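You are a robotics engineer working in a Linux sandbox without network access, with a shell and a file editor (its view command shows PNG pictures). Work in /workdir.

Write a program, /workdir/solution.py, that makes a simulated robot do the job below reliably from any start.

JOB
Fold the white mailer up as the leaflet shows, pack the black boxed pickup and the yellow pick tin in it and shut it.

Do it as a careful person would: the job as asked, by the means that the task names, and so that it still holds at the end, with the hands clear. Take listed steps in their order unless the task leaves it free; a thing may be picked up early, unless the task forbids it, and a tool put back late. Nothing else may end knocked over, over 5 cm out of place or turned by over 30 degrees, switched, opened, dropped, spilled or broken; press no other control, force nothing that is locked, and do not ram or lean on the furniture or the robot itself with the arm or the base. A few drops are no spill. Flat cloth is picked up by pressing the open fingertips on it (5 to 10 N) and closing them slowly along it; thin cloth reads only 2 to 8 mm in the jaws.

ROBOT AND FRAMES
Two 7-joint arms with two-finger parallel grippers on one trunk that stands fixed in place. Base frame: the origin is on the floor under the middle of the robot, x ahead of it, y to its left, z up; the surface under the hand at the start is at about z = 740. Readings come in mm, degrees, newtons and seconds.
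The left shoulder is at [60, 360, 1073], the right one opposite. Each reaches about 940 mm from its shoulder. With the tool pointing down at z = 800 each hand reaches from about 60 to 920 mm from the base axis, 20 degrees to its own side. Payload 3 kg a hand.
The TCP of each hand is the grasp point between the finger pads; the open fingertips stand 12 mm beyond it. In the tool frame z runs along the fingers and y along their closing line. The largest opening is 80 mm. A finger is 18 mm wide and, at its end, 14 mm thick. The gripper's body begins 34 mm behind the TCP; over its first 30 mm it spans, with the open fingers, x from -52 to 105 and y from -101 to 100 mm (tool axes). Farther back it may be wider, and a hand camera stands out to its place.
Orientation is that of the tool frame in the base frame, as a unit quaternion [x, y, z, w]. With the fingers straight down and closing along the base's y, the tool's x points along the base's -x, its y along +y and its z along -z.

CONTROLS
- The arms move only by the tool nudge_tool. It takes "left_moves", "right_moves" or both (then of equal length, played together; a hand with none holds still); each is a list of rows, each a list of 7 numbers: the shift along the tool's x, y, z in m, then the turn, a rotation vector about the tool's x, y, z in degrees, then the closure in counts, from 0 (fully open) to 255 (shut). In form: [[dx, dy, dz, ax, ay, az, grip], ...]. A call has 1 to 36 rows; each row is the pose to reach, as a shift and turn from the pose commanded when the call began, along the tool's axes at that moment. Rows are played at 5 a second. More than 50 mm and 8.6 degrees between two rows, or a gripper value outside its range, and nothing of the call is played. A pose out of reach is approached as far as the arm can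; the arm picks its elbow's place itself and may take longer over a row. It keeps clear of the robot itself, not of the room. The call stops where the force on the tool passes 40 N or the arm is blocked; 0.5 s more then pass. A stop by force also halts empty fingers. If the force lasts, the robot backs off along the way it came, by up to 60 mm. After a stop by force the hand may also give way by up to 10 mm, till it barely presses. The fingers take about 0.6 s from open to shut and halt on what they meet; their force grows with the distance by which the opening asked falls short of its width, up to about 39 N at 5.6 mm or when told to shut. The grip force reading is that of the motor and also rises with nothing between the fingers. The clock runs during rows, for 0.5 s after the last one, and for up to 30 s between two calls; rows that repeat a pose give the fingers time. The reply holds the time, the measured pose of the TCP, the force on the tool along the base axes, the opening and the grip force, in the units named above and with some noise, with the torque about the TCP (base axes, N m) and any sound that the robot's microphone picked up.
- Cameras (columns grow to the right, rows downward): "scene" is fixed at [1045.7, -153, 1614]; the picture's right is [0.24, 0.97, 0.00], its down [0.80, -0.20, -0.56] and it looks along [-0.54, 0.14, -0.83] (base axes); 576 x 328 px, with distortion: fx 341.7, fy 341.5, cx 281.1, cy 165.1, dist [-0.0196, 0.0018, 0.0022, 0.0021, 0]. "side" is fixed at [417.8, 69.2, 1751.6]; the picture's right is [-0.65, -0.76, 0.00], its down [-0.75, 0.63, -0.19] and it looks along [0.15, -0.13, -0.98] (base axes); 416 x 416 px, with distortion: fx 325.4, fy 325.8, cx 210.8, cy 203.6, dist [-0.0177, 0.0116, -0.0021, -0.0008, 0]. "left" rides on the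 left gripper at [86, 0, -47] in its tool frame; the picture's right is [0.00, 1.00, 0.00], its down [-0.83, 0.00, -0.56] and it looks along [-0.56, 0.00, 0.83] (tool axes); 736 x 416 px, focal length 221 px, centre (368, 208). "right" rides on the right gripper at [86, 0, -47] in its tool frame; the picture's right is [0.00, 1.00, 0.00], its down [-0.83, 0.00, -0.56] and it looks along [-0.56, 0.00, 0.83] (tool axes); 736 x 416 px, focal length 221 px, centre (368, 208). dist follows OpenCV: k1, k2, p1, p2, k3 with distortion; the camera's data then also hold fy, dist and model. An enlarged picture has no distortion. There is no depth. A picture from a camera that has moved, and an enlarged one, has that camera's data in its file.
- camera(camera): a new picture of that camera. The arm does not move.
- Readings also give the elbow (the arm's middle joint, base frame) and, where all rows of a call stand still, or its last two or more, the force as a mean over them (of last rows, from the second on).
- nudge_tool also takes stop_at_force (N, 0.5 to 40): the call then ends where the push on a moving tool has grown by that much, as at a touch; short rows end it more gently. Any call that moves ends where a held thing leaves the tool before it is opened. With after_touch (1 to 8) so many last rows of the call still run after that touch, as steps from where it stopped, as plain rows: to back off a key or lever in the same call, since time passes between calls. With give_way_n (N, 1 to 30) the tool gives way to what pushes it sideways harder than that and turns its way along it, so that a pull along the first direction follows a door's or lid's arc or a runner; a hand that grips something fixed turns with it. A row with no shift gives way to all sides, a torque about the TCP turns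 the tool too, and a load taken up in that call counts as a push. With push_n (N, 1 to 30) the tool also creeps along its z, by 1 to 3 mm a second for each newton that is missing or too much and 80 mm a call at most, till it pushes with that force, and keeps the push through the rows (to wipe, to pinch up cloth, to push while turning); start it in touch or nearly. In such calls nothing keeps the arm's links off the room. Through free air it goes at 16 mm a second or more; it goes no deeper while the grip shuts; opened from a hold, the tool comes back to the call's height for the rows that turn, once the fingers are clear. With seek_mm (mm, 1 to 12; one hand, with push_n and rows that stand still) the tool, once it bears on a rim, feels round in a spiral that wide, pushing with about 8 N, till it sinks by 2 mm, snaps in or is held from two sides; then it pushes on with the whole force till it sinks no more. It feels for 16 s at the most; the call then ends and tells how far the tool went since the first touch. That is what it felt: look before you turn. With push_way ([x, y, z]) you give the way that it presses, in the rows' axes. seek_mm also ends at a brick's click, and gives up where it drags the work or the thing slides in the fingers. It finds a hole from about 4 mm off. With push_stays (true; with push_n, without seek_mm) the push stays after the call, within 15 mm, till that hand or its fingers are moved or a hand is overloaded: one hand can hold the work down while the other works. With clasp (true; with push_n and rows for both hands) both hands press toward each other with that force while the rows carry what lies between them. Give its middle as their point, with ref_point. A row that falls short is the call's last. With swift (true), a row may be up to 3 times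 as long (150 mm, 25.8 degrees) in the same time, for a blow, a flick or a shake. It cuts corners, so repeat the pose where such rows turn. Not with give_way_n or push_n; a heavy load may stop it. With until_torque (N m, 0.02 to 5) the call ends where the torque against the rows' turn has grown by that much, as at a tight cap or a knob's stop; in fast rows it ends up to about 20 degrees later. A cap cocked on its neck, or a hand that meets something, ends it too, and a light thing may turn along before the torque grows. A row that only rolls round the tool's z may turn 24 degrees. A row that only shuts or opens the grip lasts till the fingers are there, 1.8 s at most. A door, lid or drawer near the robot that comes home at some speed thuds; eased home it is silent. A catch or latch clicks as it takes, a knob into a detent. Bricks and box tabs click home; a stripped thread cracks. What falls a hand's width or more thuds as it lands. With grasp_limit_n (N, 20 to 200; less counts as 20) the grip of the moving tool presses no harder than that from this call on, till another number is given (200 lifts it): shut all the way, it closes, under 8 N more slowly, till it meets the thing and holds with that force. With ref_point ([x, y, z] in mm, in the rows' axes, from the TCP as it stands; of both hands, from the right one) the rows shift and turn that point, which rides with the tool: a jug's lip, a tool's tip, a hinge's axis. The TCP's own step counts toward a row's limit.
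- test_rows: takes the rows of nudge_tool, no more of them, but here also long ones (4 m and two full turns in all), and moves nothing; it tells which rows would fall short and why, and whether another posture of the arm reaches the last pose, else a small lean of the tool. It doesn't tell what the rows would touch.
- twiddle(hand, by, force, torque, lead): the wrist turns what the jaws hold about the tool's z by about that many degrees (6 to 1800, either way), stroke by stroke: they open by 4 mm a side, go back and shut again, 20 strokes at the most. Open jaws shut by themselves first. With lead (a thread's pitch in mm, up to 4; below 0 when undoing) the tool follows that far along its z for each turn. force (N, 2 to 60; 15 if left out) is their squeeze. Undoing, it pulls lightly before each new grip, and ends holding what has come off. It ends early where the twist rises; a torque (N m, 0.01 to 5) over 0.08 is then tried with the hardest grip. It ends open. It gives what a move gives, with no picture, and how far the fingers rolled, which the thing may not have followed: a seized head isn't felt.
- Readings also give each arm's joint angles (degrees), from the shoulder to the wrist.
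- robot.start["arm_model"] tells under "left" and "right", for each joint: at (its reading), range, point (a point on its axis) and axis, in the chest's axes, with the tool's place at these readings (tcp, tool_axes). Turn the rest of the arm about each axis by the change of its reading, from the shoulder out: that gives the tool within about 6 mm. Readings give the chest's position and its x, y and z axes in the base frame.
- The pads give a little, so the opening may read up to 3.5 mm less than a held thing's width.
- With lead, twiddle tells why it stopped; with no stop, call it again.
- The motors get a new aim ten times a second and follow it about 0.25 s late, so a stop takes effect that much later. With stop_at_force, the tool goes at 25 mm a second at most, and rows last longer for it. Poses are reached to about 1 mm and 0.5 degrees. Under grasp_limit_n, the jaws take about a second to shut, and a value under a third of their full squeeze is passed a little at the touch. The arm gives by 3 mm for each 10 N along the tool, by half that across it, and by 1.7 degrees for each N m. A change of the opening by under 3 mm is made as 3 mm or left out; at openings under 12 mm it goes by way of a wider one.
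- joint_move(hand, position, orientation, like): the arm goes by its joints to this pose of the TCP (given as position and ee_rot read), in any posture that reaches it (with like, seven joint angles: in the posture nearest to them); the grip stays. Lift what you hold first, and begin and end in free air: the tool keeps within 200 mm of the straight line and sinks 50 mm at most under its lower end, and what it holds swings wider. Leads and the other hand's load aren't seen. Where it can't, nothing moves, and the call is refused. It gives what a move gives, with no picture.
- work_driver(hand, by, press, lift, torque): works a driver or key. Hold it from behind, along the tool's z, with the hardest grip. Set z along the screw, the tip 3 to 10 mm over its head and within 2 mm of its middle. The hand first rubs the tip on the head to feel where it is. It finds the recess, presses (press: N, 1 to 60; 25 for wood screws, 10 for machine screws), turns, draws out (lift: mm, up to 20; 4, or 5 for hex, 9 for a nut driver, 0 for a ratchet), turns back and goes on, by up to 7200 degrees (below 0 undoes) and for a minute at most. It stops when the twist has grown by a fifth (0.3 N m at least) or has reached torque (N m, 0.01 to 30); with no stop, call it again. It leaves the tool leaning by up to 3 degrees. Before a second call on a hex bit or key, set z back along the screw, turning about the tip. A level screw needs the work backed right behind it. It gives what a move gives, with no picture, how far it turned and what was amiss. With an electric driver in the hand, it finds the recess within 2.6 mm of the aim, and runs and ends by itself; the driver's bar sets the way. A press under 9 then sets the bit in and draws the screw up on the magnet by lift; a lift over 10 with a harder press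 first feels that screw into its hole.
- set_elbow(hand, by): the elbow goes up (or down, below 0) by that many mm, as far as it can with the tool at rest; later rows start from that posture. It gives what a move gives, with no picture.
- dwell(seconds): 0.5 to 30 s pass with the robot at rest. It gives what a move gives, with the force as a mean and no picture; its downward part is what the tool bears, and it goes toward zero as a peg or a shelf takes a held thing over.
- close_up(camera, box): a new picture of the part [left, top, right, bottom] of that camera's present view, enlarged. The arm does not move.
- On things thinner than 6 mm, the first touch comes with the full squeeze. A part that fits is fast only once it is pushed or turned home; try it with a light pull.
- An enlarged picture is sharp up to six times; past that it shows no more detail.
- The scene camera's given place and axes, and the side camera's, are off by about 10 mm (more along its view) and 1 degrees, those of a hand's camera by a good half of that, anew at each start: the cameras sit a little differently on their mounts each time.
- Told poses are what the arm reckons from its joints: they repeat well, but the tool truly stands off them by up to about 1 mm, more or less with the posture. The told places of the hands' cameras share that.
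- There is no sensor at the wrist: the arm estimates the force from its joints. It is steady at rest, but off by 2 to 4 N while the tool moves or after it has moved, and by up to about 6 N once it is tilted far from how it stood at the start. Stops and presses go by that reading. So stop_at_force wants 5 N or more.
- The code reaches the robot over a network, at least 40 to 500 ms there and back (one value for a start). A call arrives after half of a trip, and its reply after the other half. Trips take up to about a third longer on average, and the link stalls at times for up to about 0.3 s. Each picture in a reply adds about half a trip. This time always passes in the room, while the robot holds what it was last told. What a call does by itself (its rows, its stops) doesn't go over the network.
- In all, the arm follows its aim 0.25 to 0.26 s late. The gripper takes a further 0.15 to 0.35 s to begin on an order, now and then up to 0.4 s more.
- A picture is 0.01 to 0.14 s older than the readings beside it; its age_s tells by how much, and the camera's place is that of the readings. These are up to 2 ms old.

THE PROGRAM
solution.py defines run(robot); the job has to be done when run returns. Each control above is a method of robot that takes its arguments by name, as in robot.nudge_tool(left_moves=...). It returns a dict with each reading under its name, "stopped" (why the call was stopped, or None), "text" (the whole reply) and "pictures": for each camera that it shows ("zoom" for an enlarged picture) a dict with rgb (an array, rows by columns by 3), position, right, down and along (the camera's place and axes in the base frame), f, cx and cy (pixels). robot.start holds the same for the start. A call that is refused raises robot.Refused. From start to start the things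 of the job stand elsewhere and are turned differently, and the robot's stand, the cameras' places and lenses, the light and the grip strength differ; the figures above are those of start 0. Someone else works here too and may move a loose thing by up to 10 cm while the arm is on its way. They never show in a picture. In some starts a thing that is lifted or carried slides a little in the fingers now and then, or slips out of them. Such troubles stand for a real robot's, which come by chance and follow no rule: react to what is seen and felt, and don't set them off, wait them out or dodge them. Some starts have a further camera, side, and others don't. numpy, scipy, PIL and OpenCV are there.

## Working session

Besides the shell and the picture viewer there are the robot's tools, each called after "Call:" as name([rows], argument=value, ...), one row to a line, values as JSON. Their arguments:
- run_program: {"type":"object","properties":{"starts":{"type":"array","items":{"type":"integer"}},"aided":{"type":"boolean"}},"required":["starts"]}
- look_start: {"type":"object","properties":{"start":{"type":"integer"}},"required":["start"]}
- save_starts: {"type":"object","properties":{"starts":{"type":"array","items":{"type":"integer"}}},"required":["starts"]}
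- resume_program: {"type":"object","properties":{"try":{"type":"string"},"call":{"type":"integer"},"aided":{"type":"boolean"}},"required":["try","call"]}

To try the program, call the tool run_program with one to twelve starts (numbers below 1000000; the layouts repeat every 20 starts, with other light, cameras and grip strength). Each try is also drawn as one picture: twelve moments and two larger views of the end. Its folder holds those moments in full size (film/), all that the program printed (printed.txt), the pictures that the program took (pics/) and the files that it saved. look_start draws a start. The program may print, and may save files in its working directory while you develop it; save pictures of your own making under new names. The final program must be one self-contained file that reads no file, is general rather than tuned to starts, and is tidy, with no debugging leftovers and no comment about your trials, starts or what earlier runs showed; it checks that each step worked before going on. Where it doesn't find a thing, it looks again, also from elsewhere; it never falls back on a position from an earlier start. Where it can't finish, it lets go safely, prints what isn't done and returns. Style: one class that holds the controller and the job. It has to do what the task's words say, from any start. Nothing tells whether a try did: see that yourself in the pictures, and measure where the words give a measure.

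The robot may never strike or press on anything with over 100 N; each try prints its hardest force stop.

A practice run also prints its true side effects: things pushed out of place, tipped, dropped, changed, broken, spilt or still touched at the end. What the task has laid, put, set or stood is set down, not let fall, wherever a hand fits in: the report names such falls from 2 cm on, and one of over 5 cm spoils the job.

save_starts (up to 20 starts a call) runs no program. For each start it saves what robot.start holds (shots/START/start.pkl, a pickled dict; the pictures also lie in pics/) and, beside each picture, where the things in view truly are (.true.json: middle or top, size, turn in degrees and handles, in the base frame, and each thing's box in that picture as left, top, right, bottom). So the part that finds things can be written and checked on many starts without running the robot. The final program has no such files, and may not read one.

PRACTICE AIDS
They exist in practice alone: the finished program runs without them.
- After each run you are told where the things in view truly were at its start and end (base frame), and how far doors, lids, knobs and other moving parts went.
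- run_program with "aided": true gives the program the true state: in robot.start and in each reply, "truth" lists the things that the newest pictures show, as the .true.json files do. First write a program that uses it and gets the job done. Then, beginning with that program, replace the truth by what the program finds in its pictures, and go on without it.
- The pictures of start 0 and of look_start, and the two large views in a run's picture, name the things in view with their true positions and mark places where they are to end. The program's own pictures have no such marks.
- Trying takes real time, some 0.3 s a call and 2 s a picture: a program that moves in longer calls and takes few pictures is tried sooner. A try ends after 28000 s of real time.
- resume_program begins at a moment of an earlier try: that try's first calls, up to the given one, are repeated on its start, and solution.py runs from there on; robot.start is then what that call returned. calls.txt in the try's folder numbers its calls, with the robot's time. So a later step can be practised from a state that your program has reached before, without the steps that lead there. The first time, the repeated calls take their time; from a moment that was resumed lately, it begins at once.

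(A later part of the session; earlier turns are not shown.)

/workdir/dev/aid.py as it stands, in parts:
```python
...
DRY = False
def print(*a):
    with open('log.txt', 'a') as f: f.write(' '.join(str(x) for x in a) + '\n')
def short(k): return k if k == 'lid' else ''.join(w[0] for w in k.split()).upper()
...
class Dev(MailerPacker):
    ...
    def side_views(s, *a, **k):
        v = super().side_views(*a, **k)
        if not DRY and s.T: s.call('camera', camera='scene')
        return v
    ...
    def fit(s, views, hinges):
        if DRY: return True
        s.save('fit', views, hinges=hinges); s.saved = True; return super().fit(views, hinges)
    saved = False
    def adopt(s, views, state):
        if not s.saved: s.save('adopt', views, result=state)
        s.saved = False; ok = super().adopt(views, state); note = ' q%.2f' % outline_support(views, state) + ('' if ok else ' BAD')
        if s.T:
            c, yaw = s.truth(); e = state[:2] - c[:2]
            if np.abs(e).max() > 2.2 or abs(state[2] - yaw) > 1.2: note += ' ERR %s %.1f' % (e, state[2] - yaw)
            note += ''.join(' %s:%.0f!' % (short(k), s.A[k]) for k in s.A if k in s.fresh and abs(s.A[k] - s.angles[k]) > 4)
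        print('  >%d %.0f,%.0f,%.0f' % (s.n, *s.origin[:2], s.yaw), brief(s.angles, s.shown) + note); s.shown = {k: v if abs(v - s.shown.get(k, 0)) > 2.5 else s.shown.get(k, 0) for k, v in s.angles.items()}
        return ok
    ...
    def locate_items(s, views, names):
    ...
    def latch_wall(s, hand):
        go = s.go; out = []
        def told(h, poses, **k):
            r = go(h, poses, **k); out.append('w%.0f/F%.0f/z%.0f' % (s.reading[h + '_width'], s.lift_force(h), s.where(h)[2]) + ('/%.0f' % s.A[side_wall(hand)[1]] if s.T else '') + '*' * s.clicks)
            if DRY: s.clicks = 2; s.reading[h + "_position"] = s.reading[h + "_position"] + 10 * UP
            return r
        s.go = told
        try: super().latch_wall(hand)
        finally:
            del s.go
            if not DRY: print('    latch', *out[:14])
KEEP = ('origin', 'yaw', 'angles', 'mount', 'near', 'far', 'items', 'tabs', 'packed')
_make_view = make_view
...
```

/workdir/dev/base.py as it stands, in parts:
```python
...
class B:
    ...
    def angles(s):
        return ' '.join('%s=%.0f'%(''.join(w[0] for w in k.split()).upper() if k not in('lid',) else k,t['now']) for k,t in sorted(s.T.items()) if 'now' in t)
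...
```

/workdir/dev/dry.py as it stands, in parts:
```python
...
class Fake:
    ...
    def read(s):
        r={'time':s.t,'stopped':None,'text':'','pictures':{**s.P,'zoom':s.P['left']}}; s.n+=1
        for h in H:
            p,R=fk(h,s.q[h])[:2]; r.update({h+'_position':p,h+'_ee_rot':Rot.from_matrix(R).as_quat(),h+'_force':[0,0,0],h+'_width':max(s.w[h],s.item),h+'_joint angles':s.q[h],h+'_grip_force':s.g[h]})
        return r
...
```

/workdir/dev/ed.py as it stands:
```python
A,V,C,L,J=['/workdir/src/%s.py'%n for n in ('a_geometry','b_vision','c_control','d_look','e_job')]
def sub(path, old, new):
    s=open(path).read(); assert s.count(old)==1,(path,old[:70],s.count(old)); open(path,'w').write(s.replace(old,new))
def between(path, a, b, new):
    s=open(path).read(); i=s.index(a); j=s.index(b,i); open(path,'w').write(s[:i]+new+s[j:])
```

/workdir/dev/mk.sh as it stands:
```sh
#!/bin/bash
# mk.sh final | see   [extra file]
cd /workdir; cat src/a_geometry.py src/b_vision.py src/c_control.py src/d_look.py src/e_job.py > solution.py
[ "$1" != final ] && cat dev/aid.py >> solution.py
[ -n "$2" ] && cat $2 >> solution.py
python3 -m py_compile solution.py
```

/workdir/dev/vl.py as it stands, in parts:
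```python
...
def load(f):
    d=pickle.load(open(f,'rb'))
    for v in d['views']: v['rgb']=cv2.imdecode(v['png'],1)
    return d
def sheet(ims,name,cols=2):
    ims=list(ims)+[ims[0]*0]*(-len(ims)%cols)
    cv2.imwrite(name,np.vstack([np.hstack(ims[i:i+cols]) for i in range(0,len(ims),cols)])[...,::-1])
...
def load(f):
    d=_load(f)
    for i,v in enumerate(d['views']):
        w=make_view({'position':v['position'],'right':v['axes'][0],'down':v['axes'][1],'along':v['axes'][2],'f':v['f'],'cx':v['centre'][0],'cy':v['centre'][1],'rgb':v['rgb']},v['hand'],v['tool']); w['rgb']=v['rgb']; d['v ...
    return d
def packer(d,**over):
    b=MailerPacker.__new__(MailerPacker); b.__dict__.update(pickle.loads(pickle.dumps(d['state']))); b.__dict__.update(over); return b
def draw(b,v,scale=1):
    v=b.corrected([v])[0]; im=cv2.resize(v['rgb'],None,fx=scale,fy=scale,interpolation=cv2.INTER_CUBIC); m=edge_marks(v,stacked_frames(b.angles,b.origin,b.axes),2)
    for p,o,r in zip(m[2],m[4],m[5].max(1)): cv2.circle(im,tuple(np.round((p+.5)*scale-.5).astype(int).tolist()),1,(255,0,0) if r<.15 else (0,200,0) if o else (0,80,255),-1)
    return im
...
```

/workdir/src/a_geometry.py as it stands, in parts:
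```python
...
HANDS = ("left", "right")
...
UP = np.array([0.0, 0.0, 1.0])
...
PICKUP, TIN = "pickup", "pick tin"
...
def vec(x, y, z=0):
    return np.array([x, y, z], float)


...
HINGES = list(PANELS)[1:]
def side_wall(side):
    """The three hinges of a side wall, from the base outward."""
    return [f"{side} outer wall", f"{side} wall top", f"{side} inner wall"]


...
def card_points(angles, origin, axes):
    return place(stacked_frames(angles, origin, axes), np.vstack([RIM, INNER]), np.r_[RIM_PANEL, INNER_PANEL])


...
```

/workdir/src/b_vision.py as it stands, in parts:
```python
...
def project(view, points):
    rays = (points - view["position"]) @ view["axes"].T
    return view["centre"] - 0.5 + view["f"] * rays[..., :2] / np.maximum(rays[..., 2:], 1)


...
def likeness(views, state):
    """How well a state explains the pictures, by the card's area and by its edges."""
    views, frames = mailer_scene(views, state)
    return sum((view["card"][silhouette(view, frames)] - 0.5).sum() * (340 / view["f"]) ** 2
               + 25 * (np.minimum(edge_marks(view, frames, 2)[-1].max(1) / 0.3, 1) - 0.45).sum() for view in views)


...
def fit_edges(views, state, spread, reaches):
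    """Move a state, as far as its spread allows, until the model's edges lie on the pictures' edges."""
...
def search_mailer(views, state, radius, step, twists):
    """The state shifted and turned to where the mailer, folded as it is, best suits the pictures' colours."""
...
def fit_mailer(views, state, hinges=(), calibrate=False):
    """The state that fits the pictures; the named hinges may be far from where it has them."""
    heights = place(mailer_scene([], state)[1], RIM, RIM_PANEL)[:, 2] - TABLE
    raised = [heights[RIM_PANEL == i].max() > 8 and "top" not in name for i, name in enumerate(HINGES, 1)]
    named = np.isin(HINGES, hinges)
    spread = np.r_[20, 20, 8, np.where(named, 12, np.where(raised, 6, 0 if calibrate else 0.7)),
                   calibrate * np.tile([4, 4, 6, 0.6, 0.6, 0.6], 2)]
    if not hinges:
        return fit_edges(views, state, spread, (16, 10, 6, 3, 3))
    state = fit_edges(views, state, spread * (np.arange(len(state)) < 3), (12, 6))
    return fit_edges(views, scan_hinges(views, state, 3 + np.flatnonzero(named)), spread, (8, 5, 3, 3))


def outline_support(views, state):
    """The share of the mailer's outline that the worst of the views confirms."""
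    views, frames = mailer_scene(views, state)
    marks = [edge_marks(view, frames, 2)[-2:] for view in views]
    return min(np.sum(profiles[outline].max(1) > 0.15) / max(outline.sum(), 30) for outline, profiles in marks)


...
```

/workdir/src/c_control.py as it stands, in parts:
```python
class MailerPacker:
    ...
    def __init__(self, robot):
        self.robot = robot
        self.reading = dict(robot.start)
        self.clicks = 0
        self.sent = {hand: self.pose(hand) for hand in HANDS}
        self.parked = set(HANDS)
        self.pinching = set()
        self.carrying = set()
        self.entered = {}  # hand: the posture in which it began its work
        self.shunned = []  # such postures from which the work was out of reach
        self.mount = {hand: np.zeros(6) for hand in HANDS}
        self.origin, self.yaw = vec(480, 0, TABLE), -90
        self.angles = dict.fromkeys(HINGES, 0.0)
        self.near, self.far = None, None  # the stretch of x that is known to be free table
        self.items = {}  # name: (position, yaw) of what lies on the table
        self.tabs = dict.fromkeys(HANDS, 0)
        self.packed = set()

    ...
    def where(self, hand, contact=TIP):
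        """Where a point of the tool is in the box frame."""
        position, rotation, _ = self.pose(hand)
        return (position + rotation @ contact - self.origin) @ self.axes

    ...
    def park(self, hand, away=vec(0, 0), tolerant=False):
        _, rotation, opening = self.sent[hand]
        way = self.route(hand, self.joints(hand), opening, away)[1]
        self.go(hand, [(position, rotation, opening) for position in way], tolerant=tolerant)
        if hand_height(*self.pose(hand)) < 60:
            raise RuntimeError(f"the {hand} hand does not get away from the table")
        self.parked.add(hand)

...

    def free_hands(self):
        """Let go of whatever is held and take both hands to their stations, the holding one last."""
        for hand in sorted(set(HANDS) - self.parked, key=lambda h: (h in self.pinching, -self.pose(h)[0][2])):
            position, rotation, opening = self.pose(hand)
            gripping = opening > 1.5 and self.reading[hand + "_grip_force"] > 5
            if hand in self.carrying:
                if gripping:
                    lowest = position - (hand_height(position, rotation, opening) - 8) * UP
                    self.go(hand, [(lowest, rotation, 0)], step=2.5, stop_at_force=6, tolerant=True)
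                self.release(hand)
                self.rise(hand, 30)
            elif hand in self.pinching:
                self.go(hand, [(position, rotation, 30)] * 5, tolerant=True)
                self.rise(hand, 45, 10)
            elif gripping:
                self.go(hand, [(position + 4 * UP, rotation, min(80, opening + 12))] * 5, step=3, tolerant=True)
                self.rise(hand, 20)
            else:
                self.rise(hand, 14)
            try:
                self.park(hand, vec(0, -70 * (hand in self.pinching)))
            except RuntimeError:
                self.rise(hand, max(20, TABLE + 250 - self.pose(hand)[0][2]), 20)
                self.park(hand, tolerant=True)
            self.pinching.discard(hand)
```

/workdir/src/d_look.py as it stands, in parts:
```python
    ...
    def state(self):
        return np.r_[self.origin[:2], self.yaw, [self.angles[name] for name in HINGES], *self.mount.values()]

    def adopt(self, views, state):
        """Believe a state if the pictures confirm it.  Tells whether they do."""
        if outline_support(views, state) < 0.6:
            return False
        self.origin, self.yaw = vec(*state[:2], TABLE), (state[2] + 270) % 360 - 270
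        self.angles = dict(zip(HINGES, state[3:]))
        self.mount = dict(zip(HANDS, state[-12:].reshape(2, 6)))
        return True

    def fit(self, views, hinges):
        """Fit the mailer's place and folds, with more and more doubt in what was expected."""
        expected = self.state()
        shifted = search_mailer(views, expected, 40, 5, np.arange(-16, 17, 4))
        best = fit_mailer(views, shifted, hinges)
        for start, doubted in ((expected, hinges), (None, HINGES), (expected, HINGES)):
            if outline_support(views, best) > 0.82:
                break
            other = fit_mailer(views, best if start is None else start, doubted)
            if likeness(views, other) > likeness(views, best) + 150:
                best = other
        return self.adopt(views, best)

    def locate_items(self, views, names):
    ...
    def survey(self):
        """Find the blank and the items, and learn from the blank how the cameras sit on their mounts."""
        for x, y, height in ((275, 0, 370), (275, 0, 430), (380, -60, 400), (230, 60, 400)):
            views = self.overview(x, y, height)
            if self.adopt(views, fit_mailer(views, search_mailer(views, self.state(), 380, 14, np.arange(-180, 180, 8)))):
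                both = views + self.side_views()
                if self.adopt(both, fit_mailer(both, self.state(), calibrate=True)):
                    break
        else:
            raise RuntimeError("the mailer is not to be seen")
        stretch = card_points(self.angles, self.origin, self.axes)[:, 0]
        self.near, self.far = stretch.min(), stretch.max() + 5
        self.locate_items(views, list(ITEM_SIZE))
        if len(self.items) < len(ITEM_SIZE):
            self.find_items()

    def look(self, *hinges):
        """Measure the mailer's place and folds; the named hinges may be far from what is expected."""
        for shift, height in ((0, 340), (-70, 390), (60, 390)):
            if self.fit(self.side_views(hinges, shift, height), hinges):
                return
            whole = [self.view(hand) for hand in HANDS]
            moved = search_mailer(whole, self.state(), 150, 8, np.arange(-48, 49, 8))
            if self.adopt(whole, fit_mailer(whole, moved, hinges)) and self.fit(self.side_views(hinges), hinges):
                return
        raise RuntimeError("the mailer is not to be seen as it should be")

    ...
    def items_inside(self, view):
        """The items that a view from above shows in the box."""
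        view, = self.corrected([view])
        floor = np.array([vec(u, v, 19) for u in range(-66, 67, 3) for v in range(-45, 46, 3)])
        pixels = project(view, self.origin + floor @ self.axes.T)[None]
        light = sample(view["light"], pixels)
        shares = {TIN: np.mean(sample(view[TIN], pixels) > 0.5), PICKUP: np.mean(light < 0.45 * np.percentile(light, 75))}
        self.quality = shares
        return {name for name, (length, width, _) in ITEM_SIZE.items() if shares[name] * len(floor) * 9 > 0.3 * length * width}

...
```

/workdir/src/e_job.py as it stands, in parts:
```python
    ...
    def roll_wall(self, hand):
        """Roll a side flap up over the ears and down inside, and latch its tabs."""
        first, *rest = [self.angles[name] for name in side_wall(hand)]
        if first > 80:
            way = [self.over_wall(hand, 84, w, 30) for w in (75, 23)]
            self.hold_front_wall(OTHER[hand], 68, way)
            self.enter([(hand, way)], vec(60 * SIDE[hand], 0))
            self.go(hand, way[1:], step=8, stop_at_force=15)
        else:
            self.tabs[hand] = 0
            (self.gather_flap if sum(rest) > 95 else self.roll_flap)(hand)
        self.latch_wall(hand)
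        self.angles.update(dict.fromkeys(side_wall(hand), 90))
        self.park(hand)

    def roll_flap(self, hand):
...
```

```bash
cd /workdir && cat dev/vt.py dev/vo.py dev/vl.py; python3 dev/vo.py 092_start1 27
```

```text
"replay the looks of runs through the vision: vt.py run [first last]"
exec(open('dev/vl.py').read())
run=sys.argv[1]; lo,hi=(list(map(int,sys.argv[2:]))+[0,999][len(sys.argv)-2:]); mount=None
for f in sorted(glob.glob(f'runs/{run}/look*.pkl')):
    n=int(f[-7:-4])
    if not lo<=n<=hi and not(n==3 and run<'092'): continue
    d=load(f); t=time.process_time(); b=packer(d); V=d['views']
    if run<'092':
        if n==3: b.adopt(V,fit_mailer(V,b.state(),calibrate=True)); mount=b.mount
        if n<=3: continue
        b.mount=mount
    if d['kind']=='fit':
        ok=b.fit(V,d['hinges']); c,yaw,A=d['true'] or (b.origin,b.yaw,{})
        print(n,ok,'q%.2f'%outline_support(V,b.state()),(b.origin-c)[:2],'%.1f'%(b.yaw-yaw),' '.join('%s=%.0f%s'%(short(k),b.angles[k],'/%.0f'%A[k] if k in d['fresh'] else '') for k in HINGES if abs(b.angles[k])>2.5 or k in d['fresh'] and abs(A[k])>2.5),'%.1fs'%(time.process_time()-t))
    if d['kind']=='items':
        b.items={}; b.locate_items(V,d['names'])
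        print(n,*[(m,b.items[m][0][:2]-d['T'][k]['centre'][:2],round((b.items[m][1]-d['T'][k]['yaw']+90)%180-90)*(m==PICKUP)) if m in b.items else (m,None) for k,m in (('black boxed pickup',PICKUP),('yellow pick tin',TIN)) if m in d['names']])
"overlay: vo.py run look [look...]"
exec(open('dev/vl.py').read())
run=sys.argv[1]; ims=[]
for n in sys.argv[2:]:
    d=load(f'runs/{run}/look{int(n):03d}.pkl'); b=packer(d)
    if run<'092': e=load(f'runs/{run}/look003.pkl'); c=packer(e); c.adopt(e['views'],fit_mailer(e['views'],c.state(),calibrate=True)); b.mount=c.mount
    if 'hinges' in d: b.fit(d['views'],d['hinges'])
    for v in d['views'][-2:]:
        p=project(v,card_points(b.angles,b.origin,b.axes)); x=int(np.clip((p[:,0].min()+p[:,0].max())-250,0,1472-500)); ims.append(draw(b,v,2)[:,x:x+500])
    print(n,{short(k):round(v) for k,v in b.angles.items() if abs(v)>2})
sheet(ims,'/tmp/a.png',min(4,len(ims)))
"helpers to load looks"
import sys,os,pickle,glob,numpy as np,cv2,time
os.chdir('/workdir'); np.set_printoptions(precision=1,suppress=True,linewidth=170)
G={}; exec(''.join(open(f'src/{n}.py').read() for n in 'a_geometry b_vision c_control d_look e_job'.split()),G); globals().update({k:v for k,v in G.items() if k[0]!='_'})
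def load(f):
    d=pickle.load(open(f,'rb'))
    for v in d['views']: v['rgb']=cv2.imdecode(v['png'],1)
    return d
def sheet(ims,name,cols=2):
    ims=list(ims)+[ims[0]*0]*(-len(ims)%cols)
    cv2.imwrite(name,np.vstack([np.hstack(ims[i:i+cols]) for i in range(0,len(ims),cols)])[...,::-1])
_load=load
def load(f):
    d=_load(f)
    for i,v in enumerate(d['views']):
        w=make_view({'position':v['position'],'right':v['axes'][0],'down':v['axes'][1],'along':v['axes'][2],'f':v['f'],'cx':v['centre'][0],'cy':v['centre'][1],'rgb':v['rgb']},v['hand'],v['tool']); w['rgb']=v['rgb']; d['views'][i]=w
    return d
def packer(d,**over):
    b=MailerPacker.__new__(MailerPacker); b.__dict__.update(pickle.loads(pickle.dumps(d['state']))); b.__dict__.update(over); return b
def draw(b,v,scale=1):
    v=b.corrected([v])[0]; im=cv2.resize(v['rgb'],None,fx=scale,fy=scale,interpolation=cv2.INTER_CUBIC); m=edge_marks(v,stacked_frames(b.angles,b.origin,b.axes),2)
    for p,o,r in zip(m[2],m[4],m[5].max(1)): cv2.circle(im,tuple(np.round((p+.5)*scale-.5).astype(int).tolist()),1,(255,0,0) if r<.15 else (0,200,0) if o else (0,80,255),-1)
    return im
def short(k): return k if k == 'lid' else ''.join(w[0] for w in k.split()).upper()
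27 {'FW': 87, 'BW': 79, 'TF': 26, 'LFE': 89, 'LBE': 85, 'LOW': 4, 'RFE': 90, 'RBE': 86, 'RLW': 3, 'ROW': 3, 'RIW': 6}
```

View /tmp/a.png

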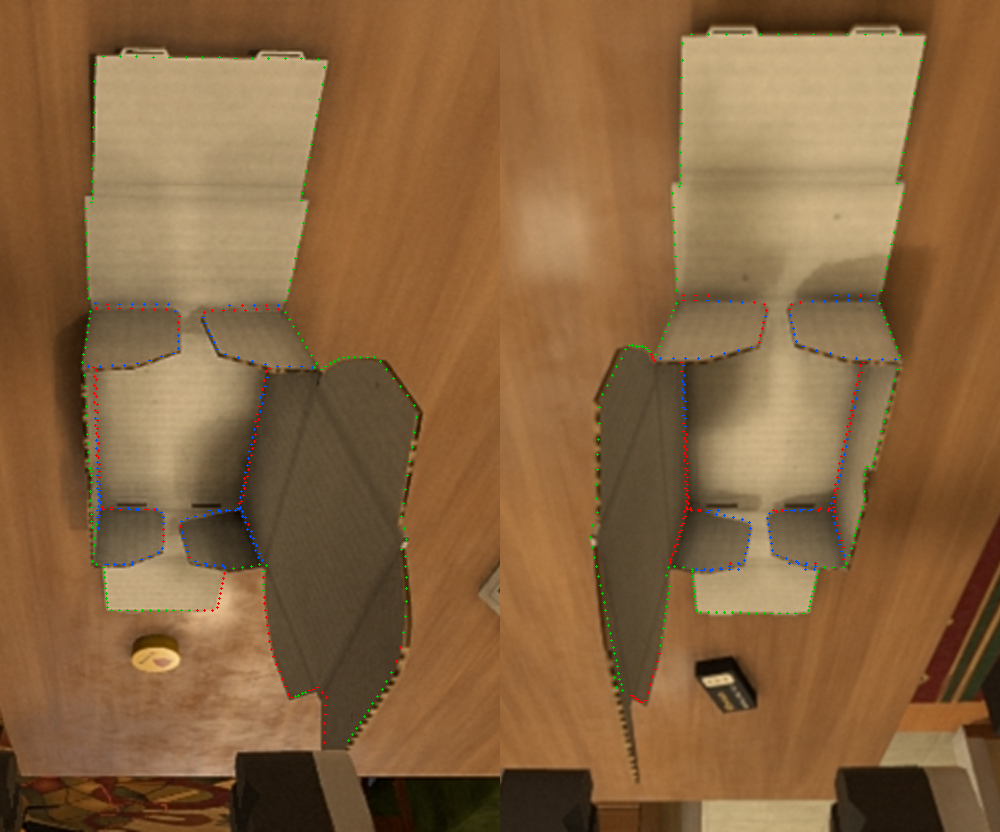

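```bash
cd /workdir && PYTHONPATH=dev python3 - <<'E'
from ed import *
sub(V,'np.where(raised, 6, 0 if calibrate else 0.7)','6 * np.array(raised)')
sub(L,'''    def adopt(self, views, state):
        """Believe a state if the pictures confirm it.  Tells whether they do."""
        if outline_support(views, state) < 0.6:
            return False
''','''    def adopt(self, views, state, least=0.55):
        """Believe a state if the pictures confirm enough of its outline.  Tells whether they do."""
        support = outline_support(views, state)
        if support < least:
            return False
        self.support = support
''')
between(L,'''        for start, doubted in ((expected, hinges)''','''        return self.adopt(views, best)''','''        for start, doubted in ((expected, hinges), (None, HINGES), (expected, HINGES)):
            support = outline_support(views, best)
            if support > np.clip(self.support - 0.1, 0.66, 0.82):
                break
            other = fit_mailer(views, best if start is None else start, doubted)
            if likeness(views, other) > likeness(views, best) + 150 and outline_support(views, other) > support + 0.05:
                best = other
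''')
sub(L,'''            if self.adopt(views, fit_mailer(views, search_mailer(views, self.state(), 380, 14, np.arange(-180, 180, 8)))):
                both = views + self.side_views()
                if self.adopt(both, fit_mailer(both, self.state(), calibrate=True)):
''','''            rough = search_mailer(views, self.state(), 380, 14, np.arange(-180, 180, 8))
            if self.adopt(views, fit_mailer(views, rough, calibrate=True)):
                both = views + self.side_views()
                if self.adopt(both, fit_mailer(both, np.r_[self.state()[:-12], np.zeros(12)], calibrate=True), 0.7):
''')
sub(C,'''        self.near, self.far = None, None''','''        self.support = 1  # the share of the mailer's outline that the last look confirmed
        self.near, self.far = None, None''')
sub(C,'''self.park(hand, vec(0, -70 * (hand in self.pinching)))''','''self.park(hand, vec(0, -70 if self.wings_folded() else -15) * (hand in self.pinching))''')
sub(C,'''    def free_hands(self):''','''    def wings_folded(self):
        return any(self.angles[f"{hand} lid wing"] > 45 for hand in HANDS)

    def free_hands(self):''')
sub(L,'        self.quality = shares\n','')
sub('/workdir/dev/aid.py','def adopt(s, views, state):','def adopt(s, views, state, *least):')
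sub('/workdir/dev/aid.py','super().adopt(views, state)','super().adopt(views, state, *least)')
sub('/workdir/dev/aid.py',"'tabs', 'packed')","'tabs', 'packed', 'support')")
sub('/workdir/dev/aid.py',"""            if DRY: s.clicks = 2; s.reading[h + "_position"] = s.reading[h + "_position"] + 10 * UP""","""            if DRY: s.clicks = 2; s.reading[h + "_position"] = s.reading[h + "_position"] + 8 * UP""")
sub('/workdir/dev/aid.py',"*out[:14]","*out[1:11]")
E
cat > dev/vt.py <<'E'
"replay the looks of runs through the vision: vt.py run [first last]; carries its own estimate of unnamed hinges along"
exec(open('dev/vl.py').read())
run=sys.argv[1]; lo,hi=(list(map(int,sys.argv[2:]))+[0,999][len(sys.argv)-2:]); sup=1; last=None; mine=None
for f in sorted(glob.glob(f'runs/{run}/look*.pkl')):
    n=int(f[-7:-4])
    if not lo<=n<=hi: continue
    d=load(f); t=time.process_time(); b=packer(d,support=sup); V=d['views']
    if d['kind']=='fit':
        for k in HINGES:
            if ('outer' in k or 'top' in k) and b.angles[k]<10 or 'wing' in k and b.angles[k]<40: b.angles[k]=0
        ok=b.fit(V,d['hinges']); sup=b.support; c,yaw,A=d['true'] or (b.origin,b.yaw,{})
        print(n,'' if ok else 'BAD','q%.2f'%outline_support(V,b.state()),(b.origin-c)[:2],'%.1f'%(b.yaw-yaw),' '.join('%s=%.0f/%.0f'%(short(k),b.angles[k],A[k]) for k in HINGES if k in d['fresh'] and abs(A[k]-b.angles[k])>3),'%.1fs'%(time.process_time()-t))
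    if d['kind']=='items':
        b.items={}; b.locate_items(V,d['names'])
        print(n,*[(m,b.items[m][0][:2]-d['T'][k]['centre'][:2],round((b.items[m][1]-d['T'][k]['yaw']+90)%180-90)*(m==PICKUP)) if m in b.items else (m,None) for k,m in (('black boxed pickup',PICKUP),('yellow pick tin',TIN)) if m in d['names'] and k in d['T']])
E
python3 dev/vt.py 092_start1 18 31 > /tmp/v1 & python3 dev/vt.py 092_start9 13 23; wait; cat /tmp/v1
python3 - <<'E'
exec(open('dev/vl.py').read())
for run,n in (('092_start1',1),('092_start1',2),('092_start4',1),('092_start13',1),('092_start9',1)):
    d=load(f'runs/{run}/look{n:03d}.pkl'); b=packer(d); V=d['views']; t=time.time()
    s=fit_mailer(V,search_mailer(V,b.state(),380,14,np.arange(-180,180,8)),calibrate=True); print(run,s[:2]-d['true'][0][:2],s[2]-d['true'][1],outline_support(V,s),s[-12:])
E
```

```text
13  q0.97 [-0.5 -0.7] 1.0 BW=8/1 LBE=6/0 LOW=4/1 LIW=9/14 RBE=4/0 ROW=3/-0 3.6s
14  q0.95 [-1.5 -0.8] 0.3 BW=5/2 0.4s
15  q0.84 [-1.5 -0.2] 0.5 RBE=-3/-6 0.7s
16 ('pickup', array([-6.7, -4.5]), 2) ('pick tin', array([ 2.3, -0.5]), 0)
17  q0.78 [-1.1 -1.1] 0.5 LIW=6/11 0.1s
18  q0.76 [-1.3 -1.3] 0.2 LIW=6/11 0.4s
19  q0.69 [-1.5 -1.1] 1.1 lid=13/9 LLW=-5/0 LIW=6/11 RLW=-4/1 0.3s
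20  q0.79 [-2.  -0.6] 0.9 LIW=5/11 0.3s
21  q0.79 [-1.  -1.1] 1.0 LIW=6/11 0.3s
22  q0.78 [-1.5 -0.6] 0.4 LIW=6/11 0.3s
23  q0.81 [-0.8 -0.7] 0.7 LBE=81/90 LWT=92/88 LIW=56/92 RLW=37/1 4.3s
18  q1.00 [-1.9  0.9] -0.3  0.1s
19  q0.95 [-2.5  0.7] -0.2 LIW=6/13 0.4s
20  q0.85 [-2.1  0.5] -0.5 LIW=7/10 RBE=-6/-11 0.8s
21 ('pickup', array([ 1.9, -0. ]), -2) ('pick tin', array([0.9, 3. ]), 0)
22  q0.79 [-2.4  0.1] -0.4 LIW=3/10 0.1s
23  q0.81 [-2.2 -1. ] -0.3 LIW=3/10 0.4s
24  q0.84 [-1.7  0.3] -0.4 TF=25/21 LWT=3/-1 LIW=-2/10 RIW=12/15 3.7s
25  q0.80 [-2.4 -0.9] -0.7 TF=25/21 LIW=1/10 RBE=87/84 0.4s
26  q0.80 [-1.6 -0.1] -0.6 TF=25/21 LIW=2/10 RBE=87/84 0.3s
27  q0.81 [-2.   0.5] -0.8 TF=25/21 LIW=2/10 RIW=5/12 0.3s
28  q0.73 [-1.9  0.3] -0.5 LOW=49/52 LWT=32/41 LIW=86/74 RIW=7/12 4.3s
29  q0.68 [-2.7  0.5] 0.1 RIW=4/12 0.7s
30  q0.67 [-2.5  0.6] 0.0 LWT=24/36 LIW=70/74 RIW=3/12 4.4s
31  q0.67 [-2.7  0.5] -0.4 LWT=30/36 LIW=83/74 RIW=2/12 4.3s
092_start1 [-7.3 -0.3] -0.07819338489611027 0.9959183673469387 [ 3.8 -1.7  2.4 -0.   0.  -0.2 -3.7  1.9 10.5  0.3  0.1  0.9]
092_start1 [-7.6 -0.6] 0.02273205231685438 0.9960474308300395 [ 3.2 -1.9  2.4 -0.  -0.  -0.2 -3.2  2.1 10.7  0.3  0.1  0.8]
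092_start4 [-1.9  1.1] 0.2371584580188184 1.0 [-4.1 -2.9  6.4  0.   0.2 -0.1  3.9  2.6 -7.3 -0.   0.4 -0.7]
092_start13 [-5.5  0.8] -0.051563345647188896 1.0 [-1.1  1.   1.   0.   0.1 -0.6  1.  -0.8  2.2  0.4 -0.3  0.3]
092_start9 [-4.9 -6.3] -0.031892563585998346 0.9900990099009901 [-0.3 -4.8  4.8  0.4  0.3  0.2  0.3  4.7  3.2  0.1  0.5 -0.3]
```

```bash
cd /workdir && python3 - <<'E'
exec(open('dev/vl.py').read())
ims=[]
for run,n in (('092_start9',23),('092_start1',19)):
    d=load(f'runs/{run}/look{n:03d}.pkl'); b=packer(d,support=0.78); c,yaw,A=d['true']
    b.angles={k:(A[k] if k in d['fresh'] else 0 if 'wing' in k or 'outer' in k and b.angles[k]<10 or 'top' in k and b.angles[k]<10 else b.angles[k]) for k in HINGES}; V=d['views']
    b.adopt(V,fit_edges(V,b.state(),np.r_[20,20,8,np.zeros(len(HINGES)+12)],(16,10,6,3)),0); print(b.support,{short(k):round(v) for k,v in b.angles.items()})
    for v in V:
        p=project(v,card_points(b.angles,b.origin,b.axes)); x=int(np.clip((p[:,0].min()+p[:,0].max())-200,0,1472-400)); ims.append(draw(b,v,2)[:,x:x+400])
sheet(ims,'/tmp/a.png',4)
E
```

```text
0.5 {'FW': 89, 'BW': 78, 'lid': 7, 'TF': 17, 'LFE': 90, 'LBE': 90, 'LLW': -1, 'LOW': 90, 'LWT': 88, 'LIW': 92, 'RFE': 89, 'RBE': 83, 'RLW': 1, 'ROW': 0, 'RWT': 0, 'RIW': 12}
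1.0 {'FW': 20, 'BW': 1, 'lid': 0, 'TF': 20, 'LFE': 0, 'LBE': 0, 'LLW': 0, 'LOW': 1, 'LWT': -1, 'LIW': 13, 'RFE': -1, 'RBE': 0, 'RLW': 0, 'ROW': 1, 'RWT': -1, 'RIW': 16}
```

View /tmp/a.png

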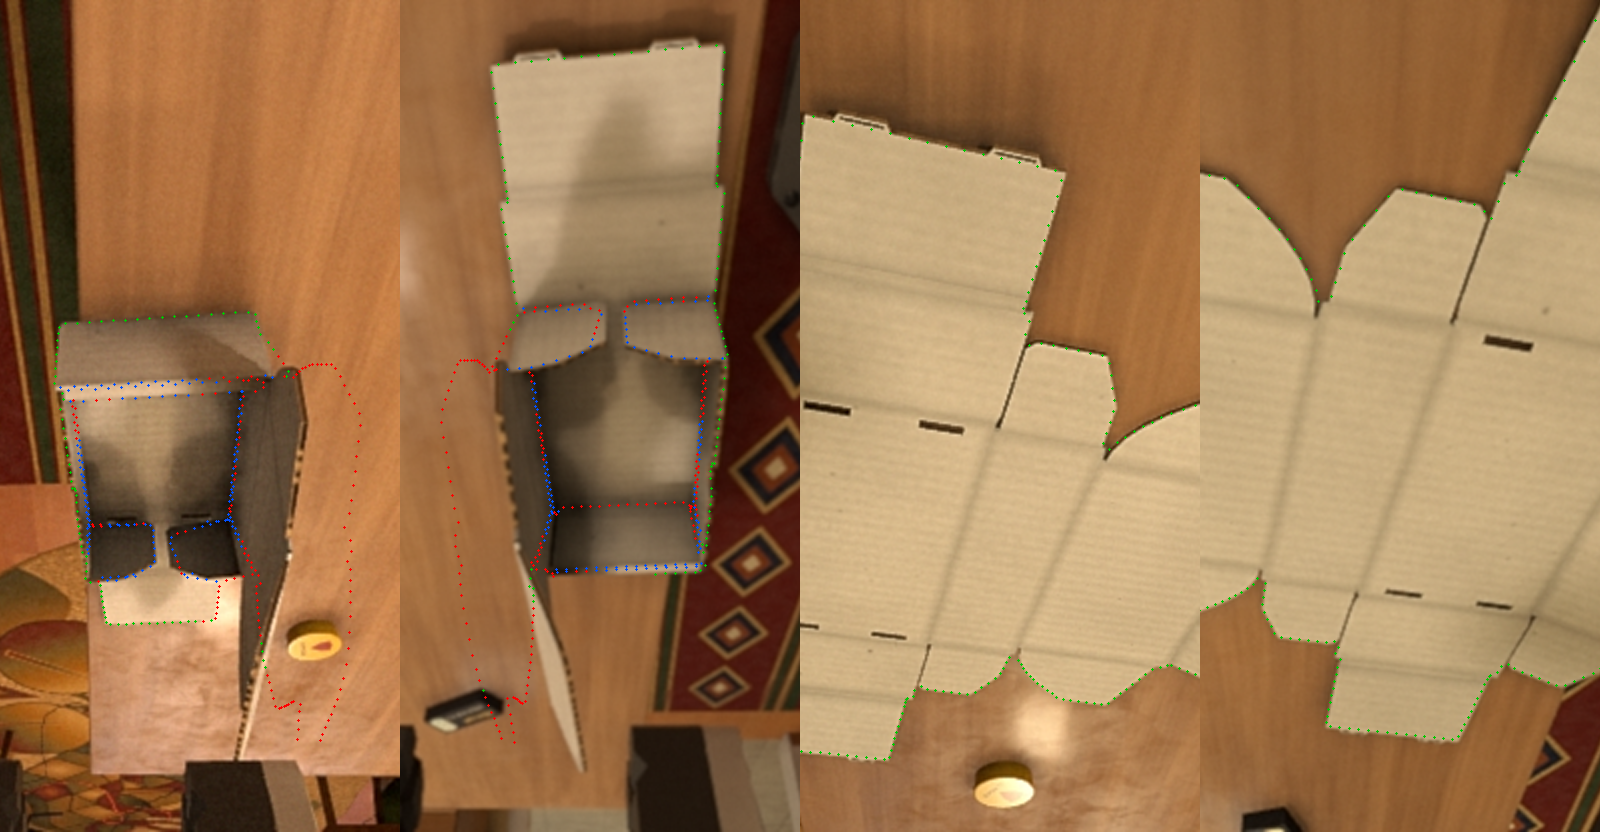

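```bash
cd /workdir && PYTHONPATH=dev python3 - <<'E'
from ed import *
sub(L,'''        for shift, height in ((0, 340), (-70, 390), (60, 390)):
''','''        hinges = {*hinges, *["back wall"] * (self.angles["back wall"] > 45)}
        for shift, height in ((0, 340), (-70, 390), (60, 390)):
''')
sub(V,'named = np.isin(HINGES, hinges)','named = np.array([name in hinges for name in HINGES])')
sub(J,'''        self.angles.update(dict.fromkeys(side_wall(hand), 90))
        self.park(hand)
''','''        self.angles.update({**dict.fromkeys(side_wall(hand), 90), "back wall": 87})
        self.park(hand)
''')
E
sh dev/mk.sh see; python3 dev/dry.py 6
```

```text
6 t=1202 calls=495 cpu=17 
   #12 slide [398.8 -20. ] 
   #116 slide [465. -20.]
```

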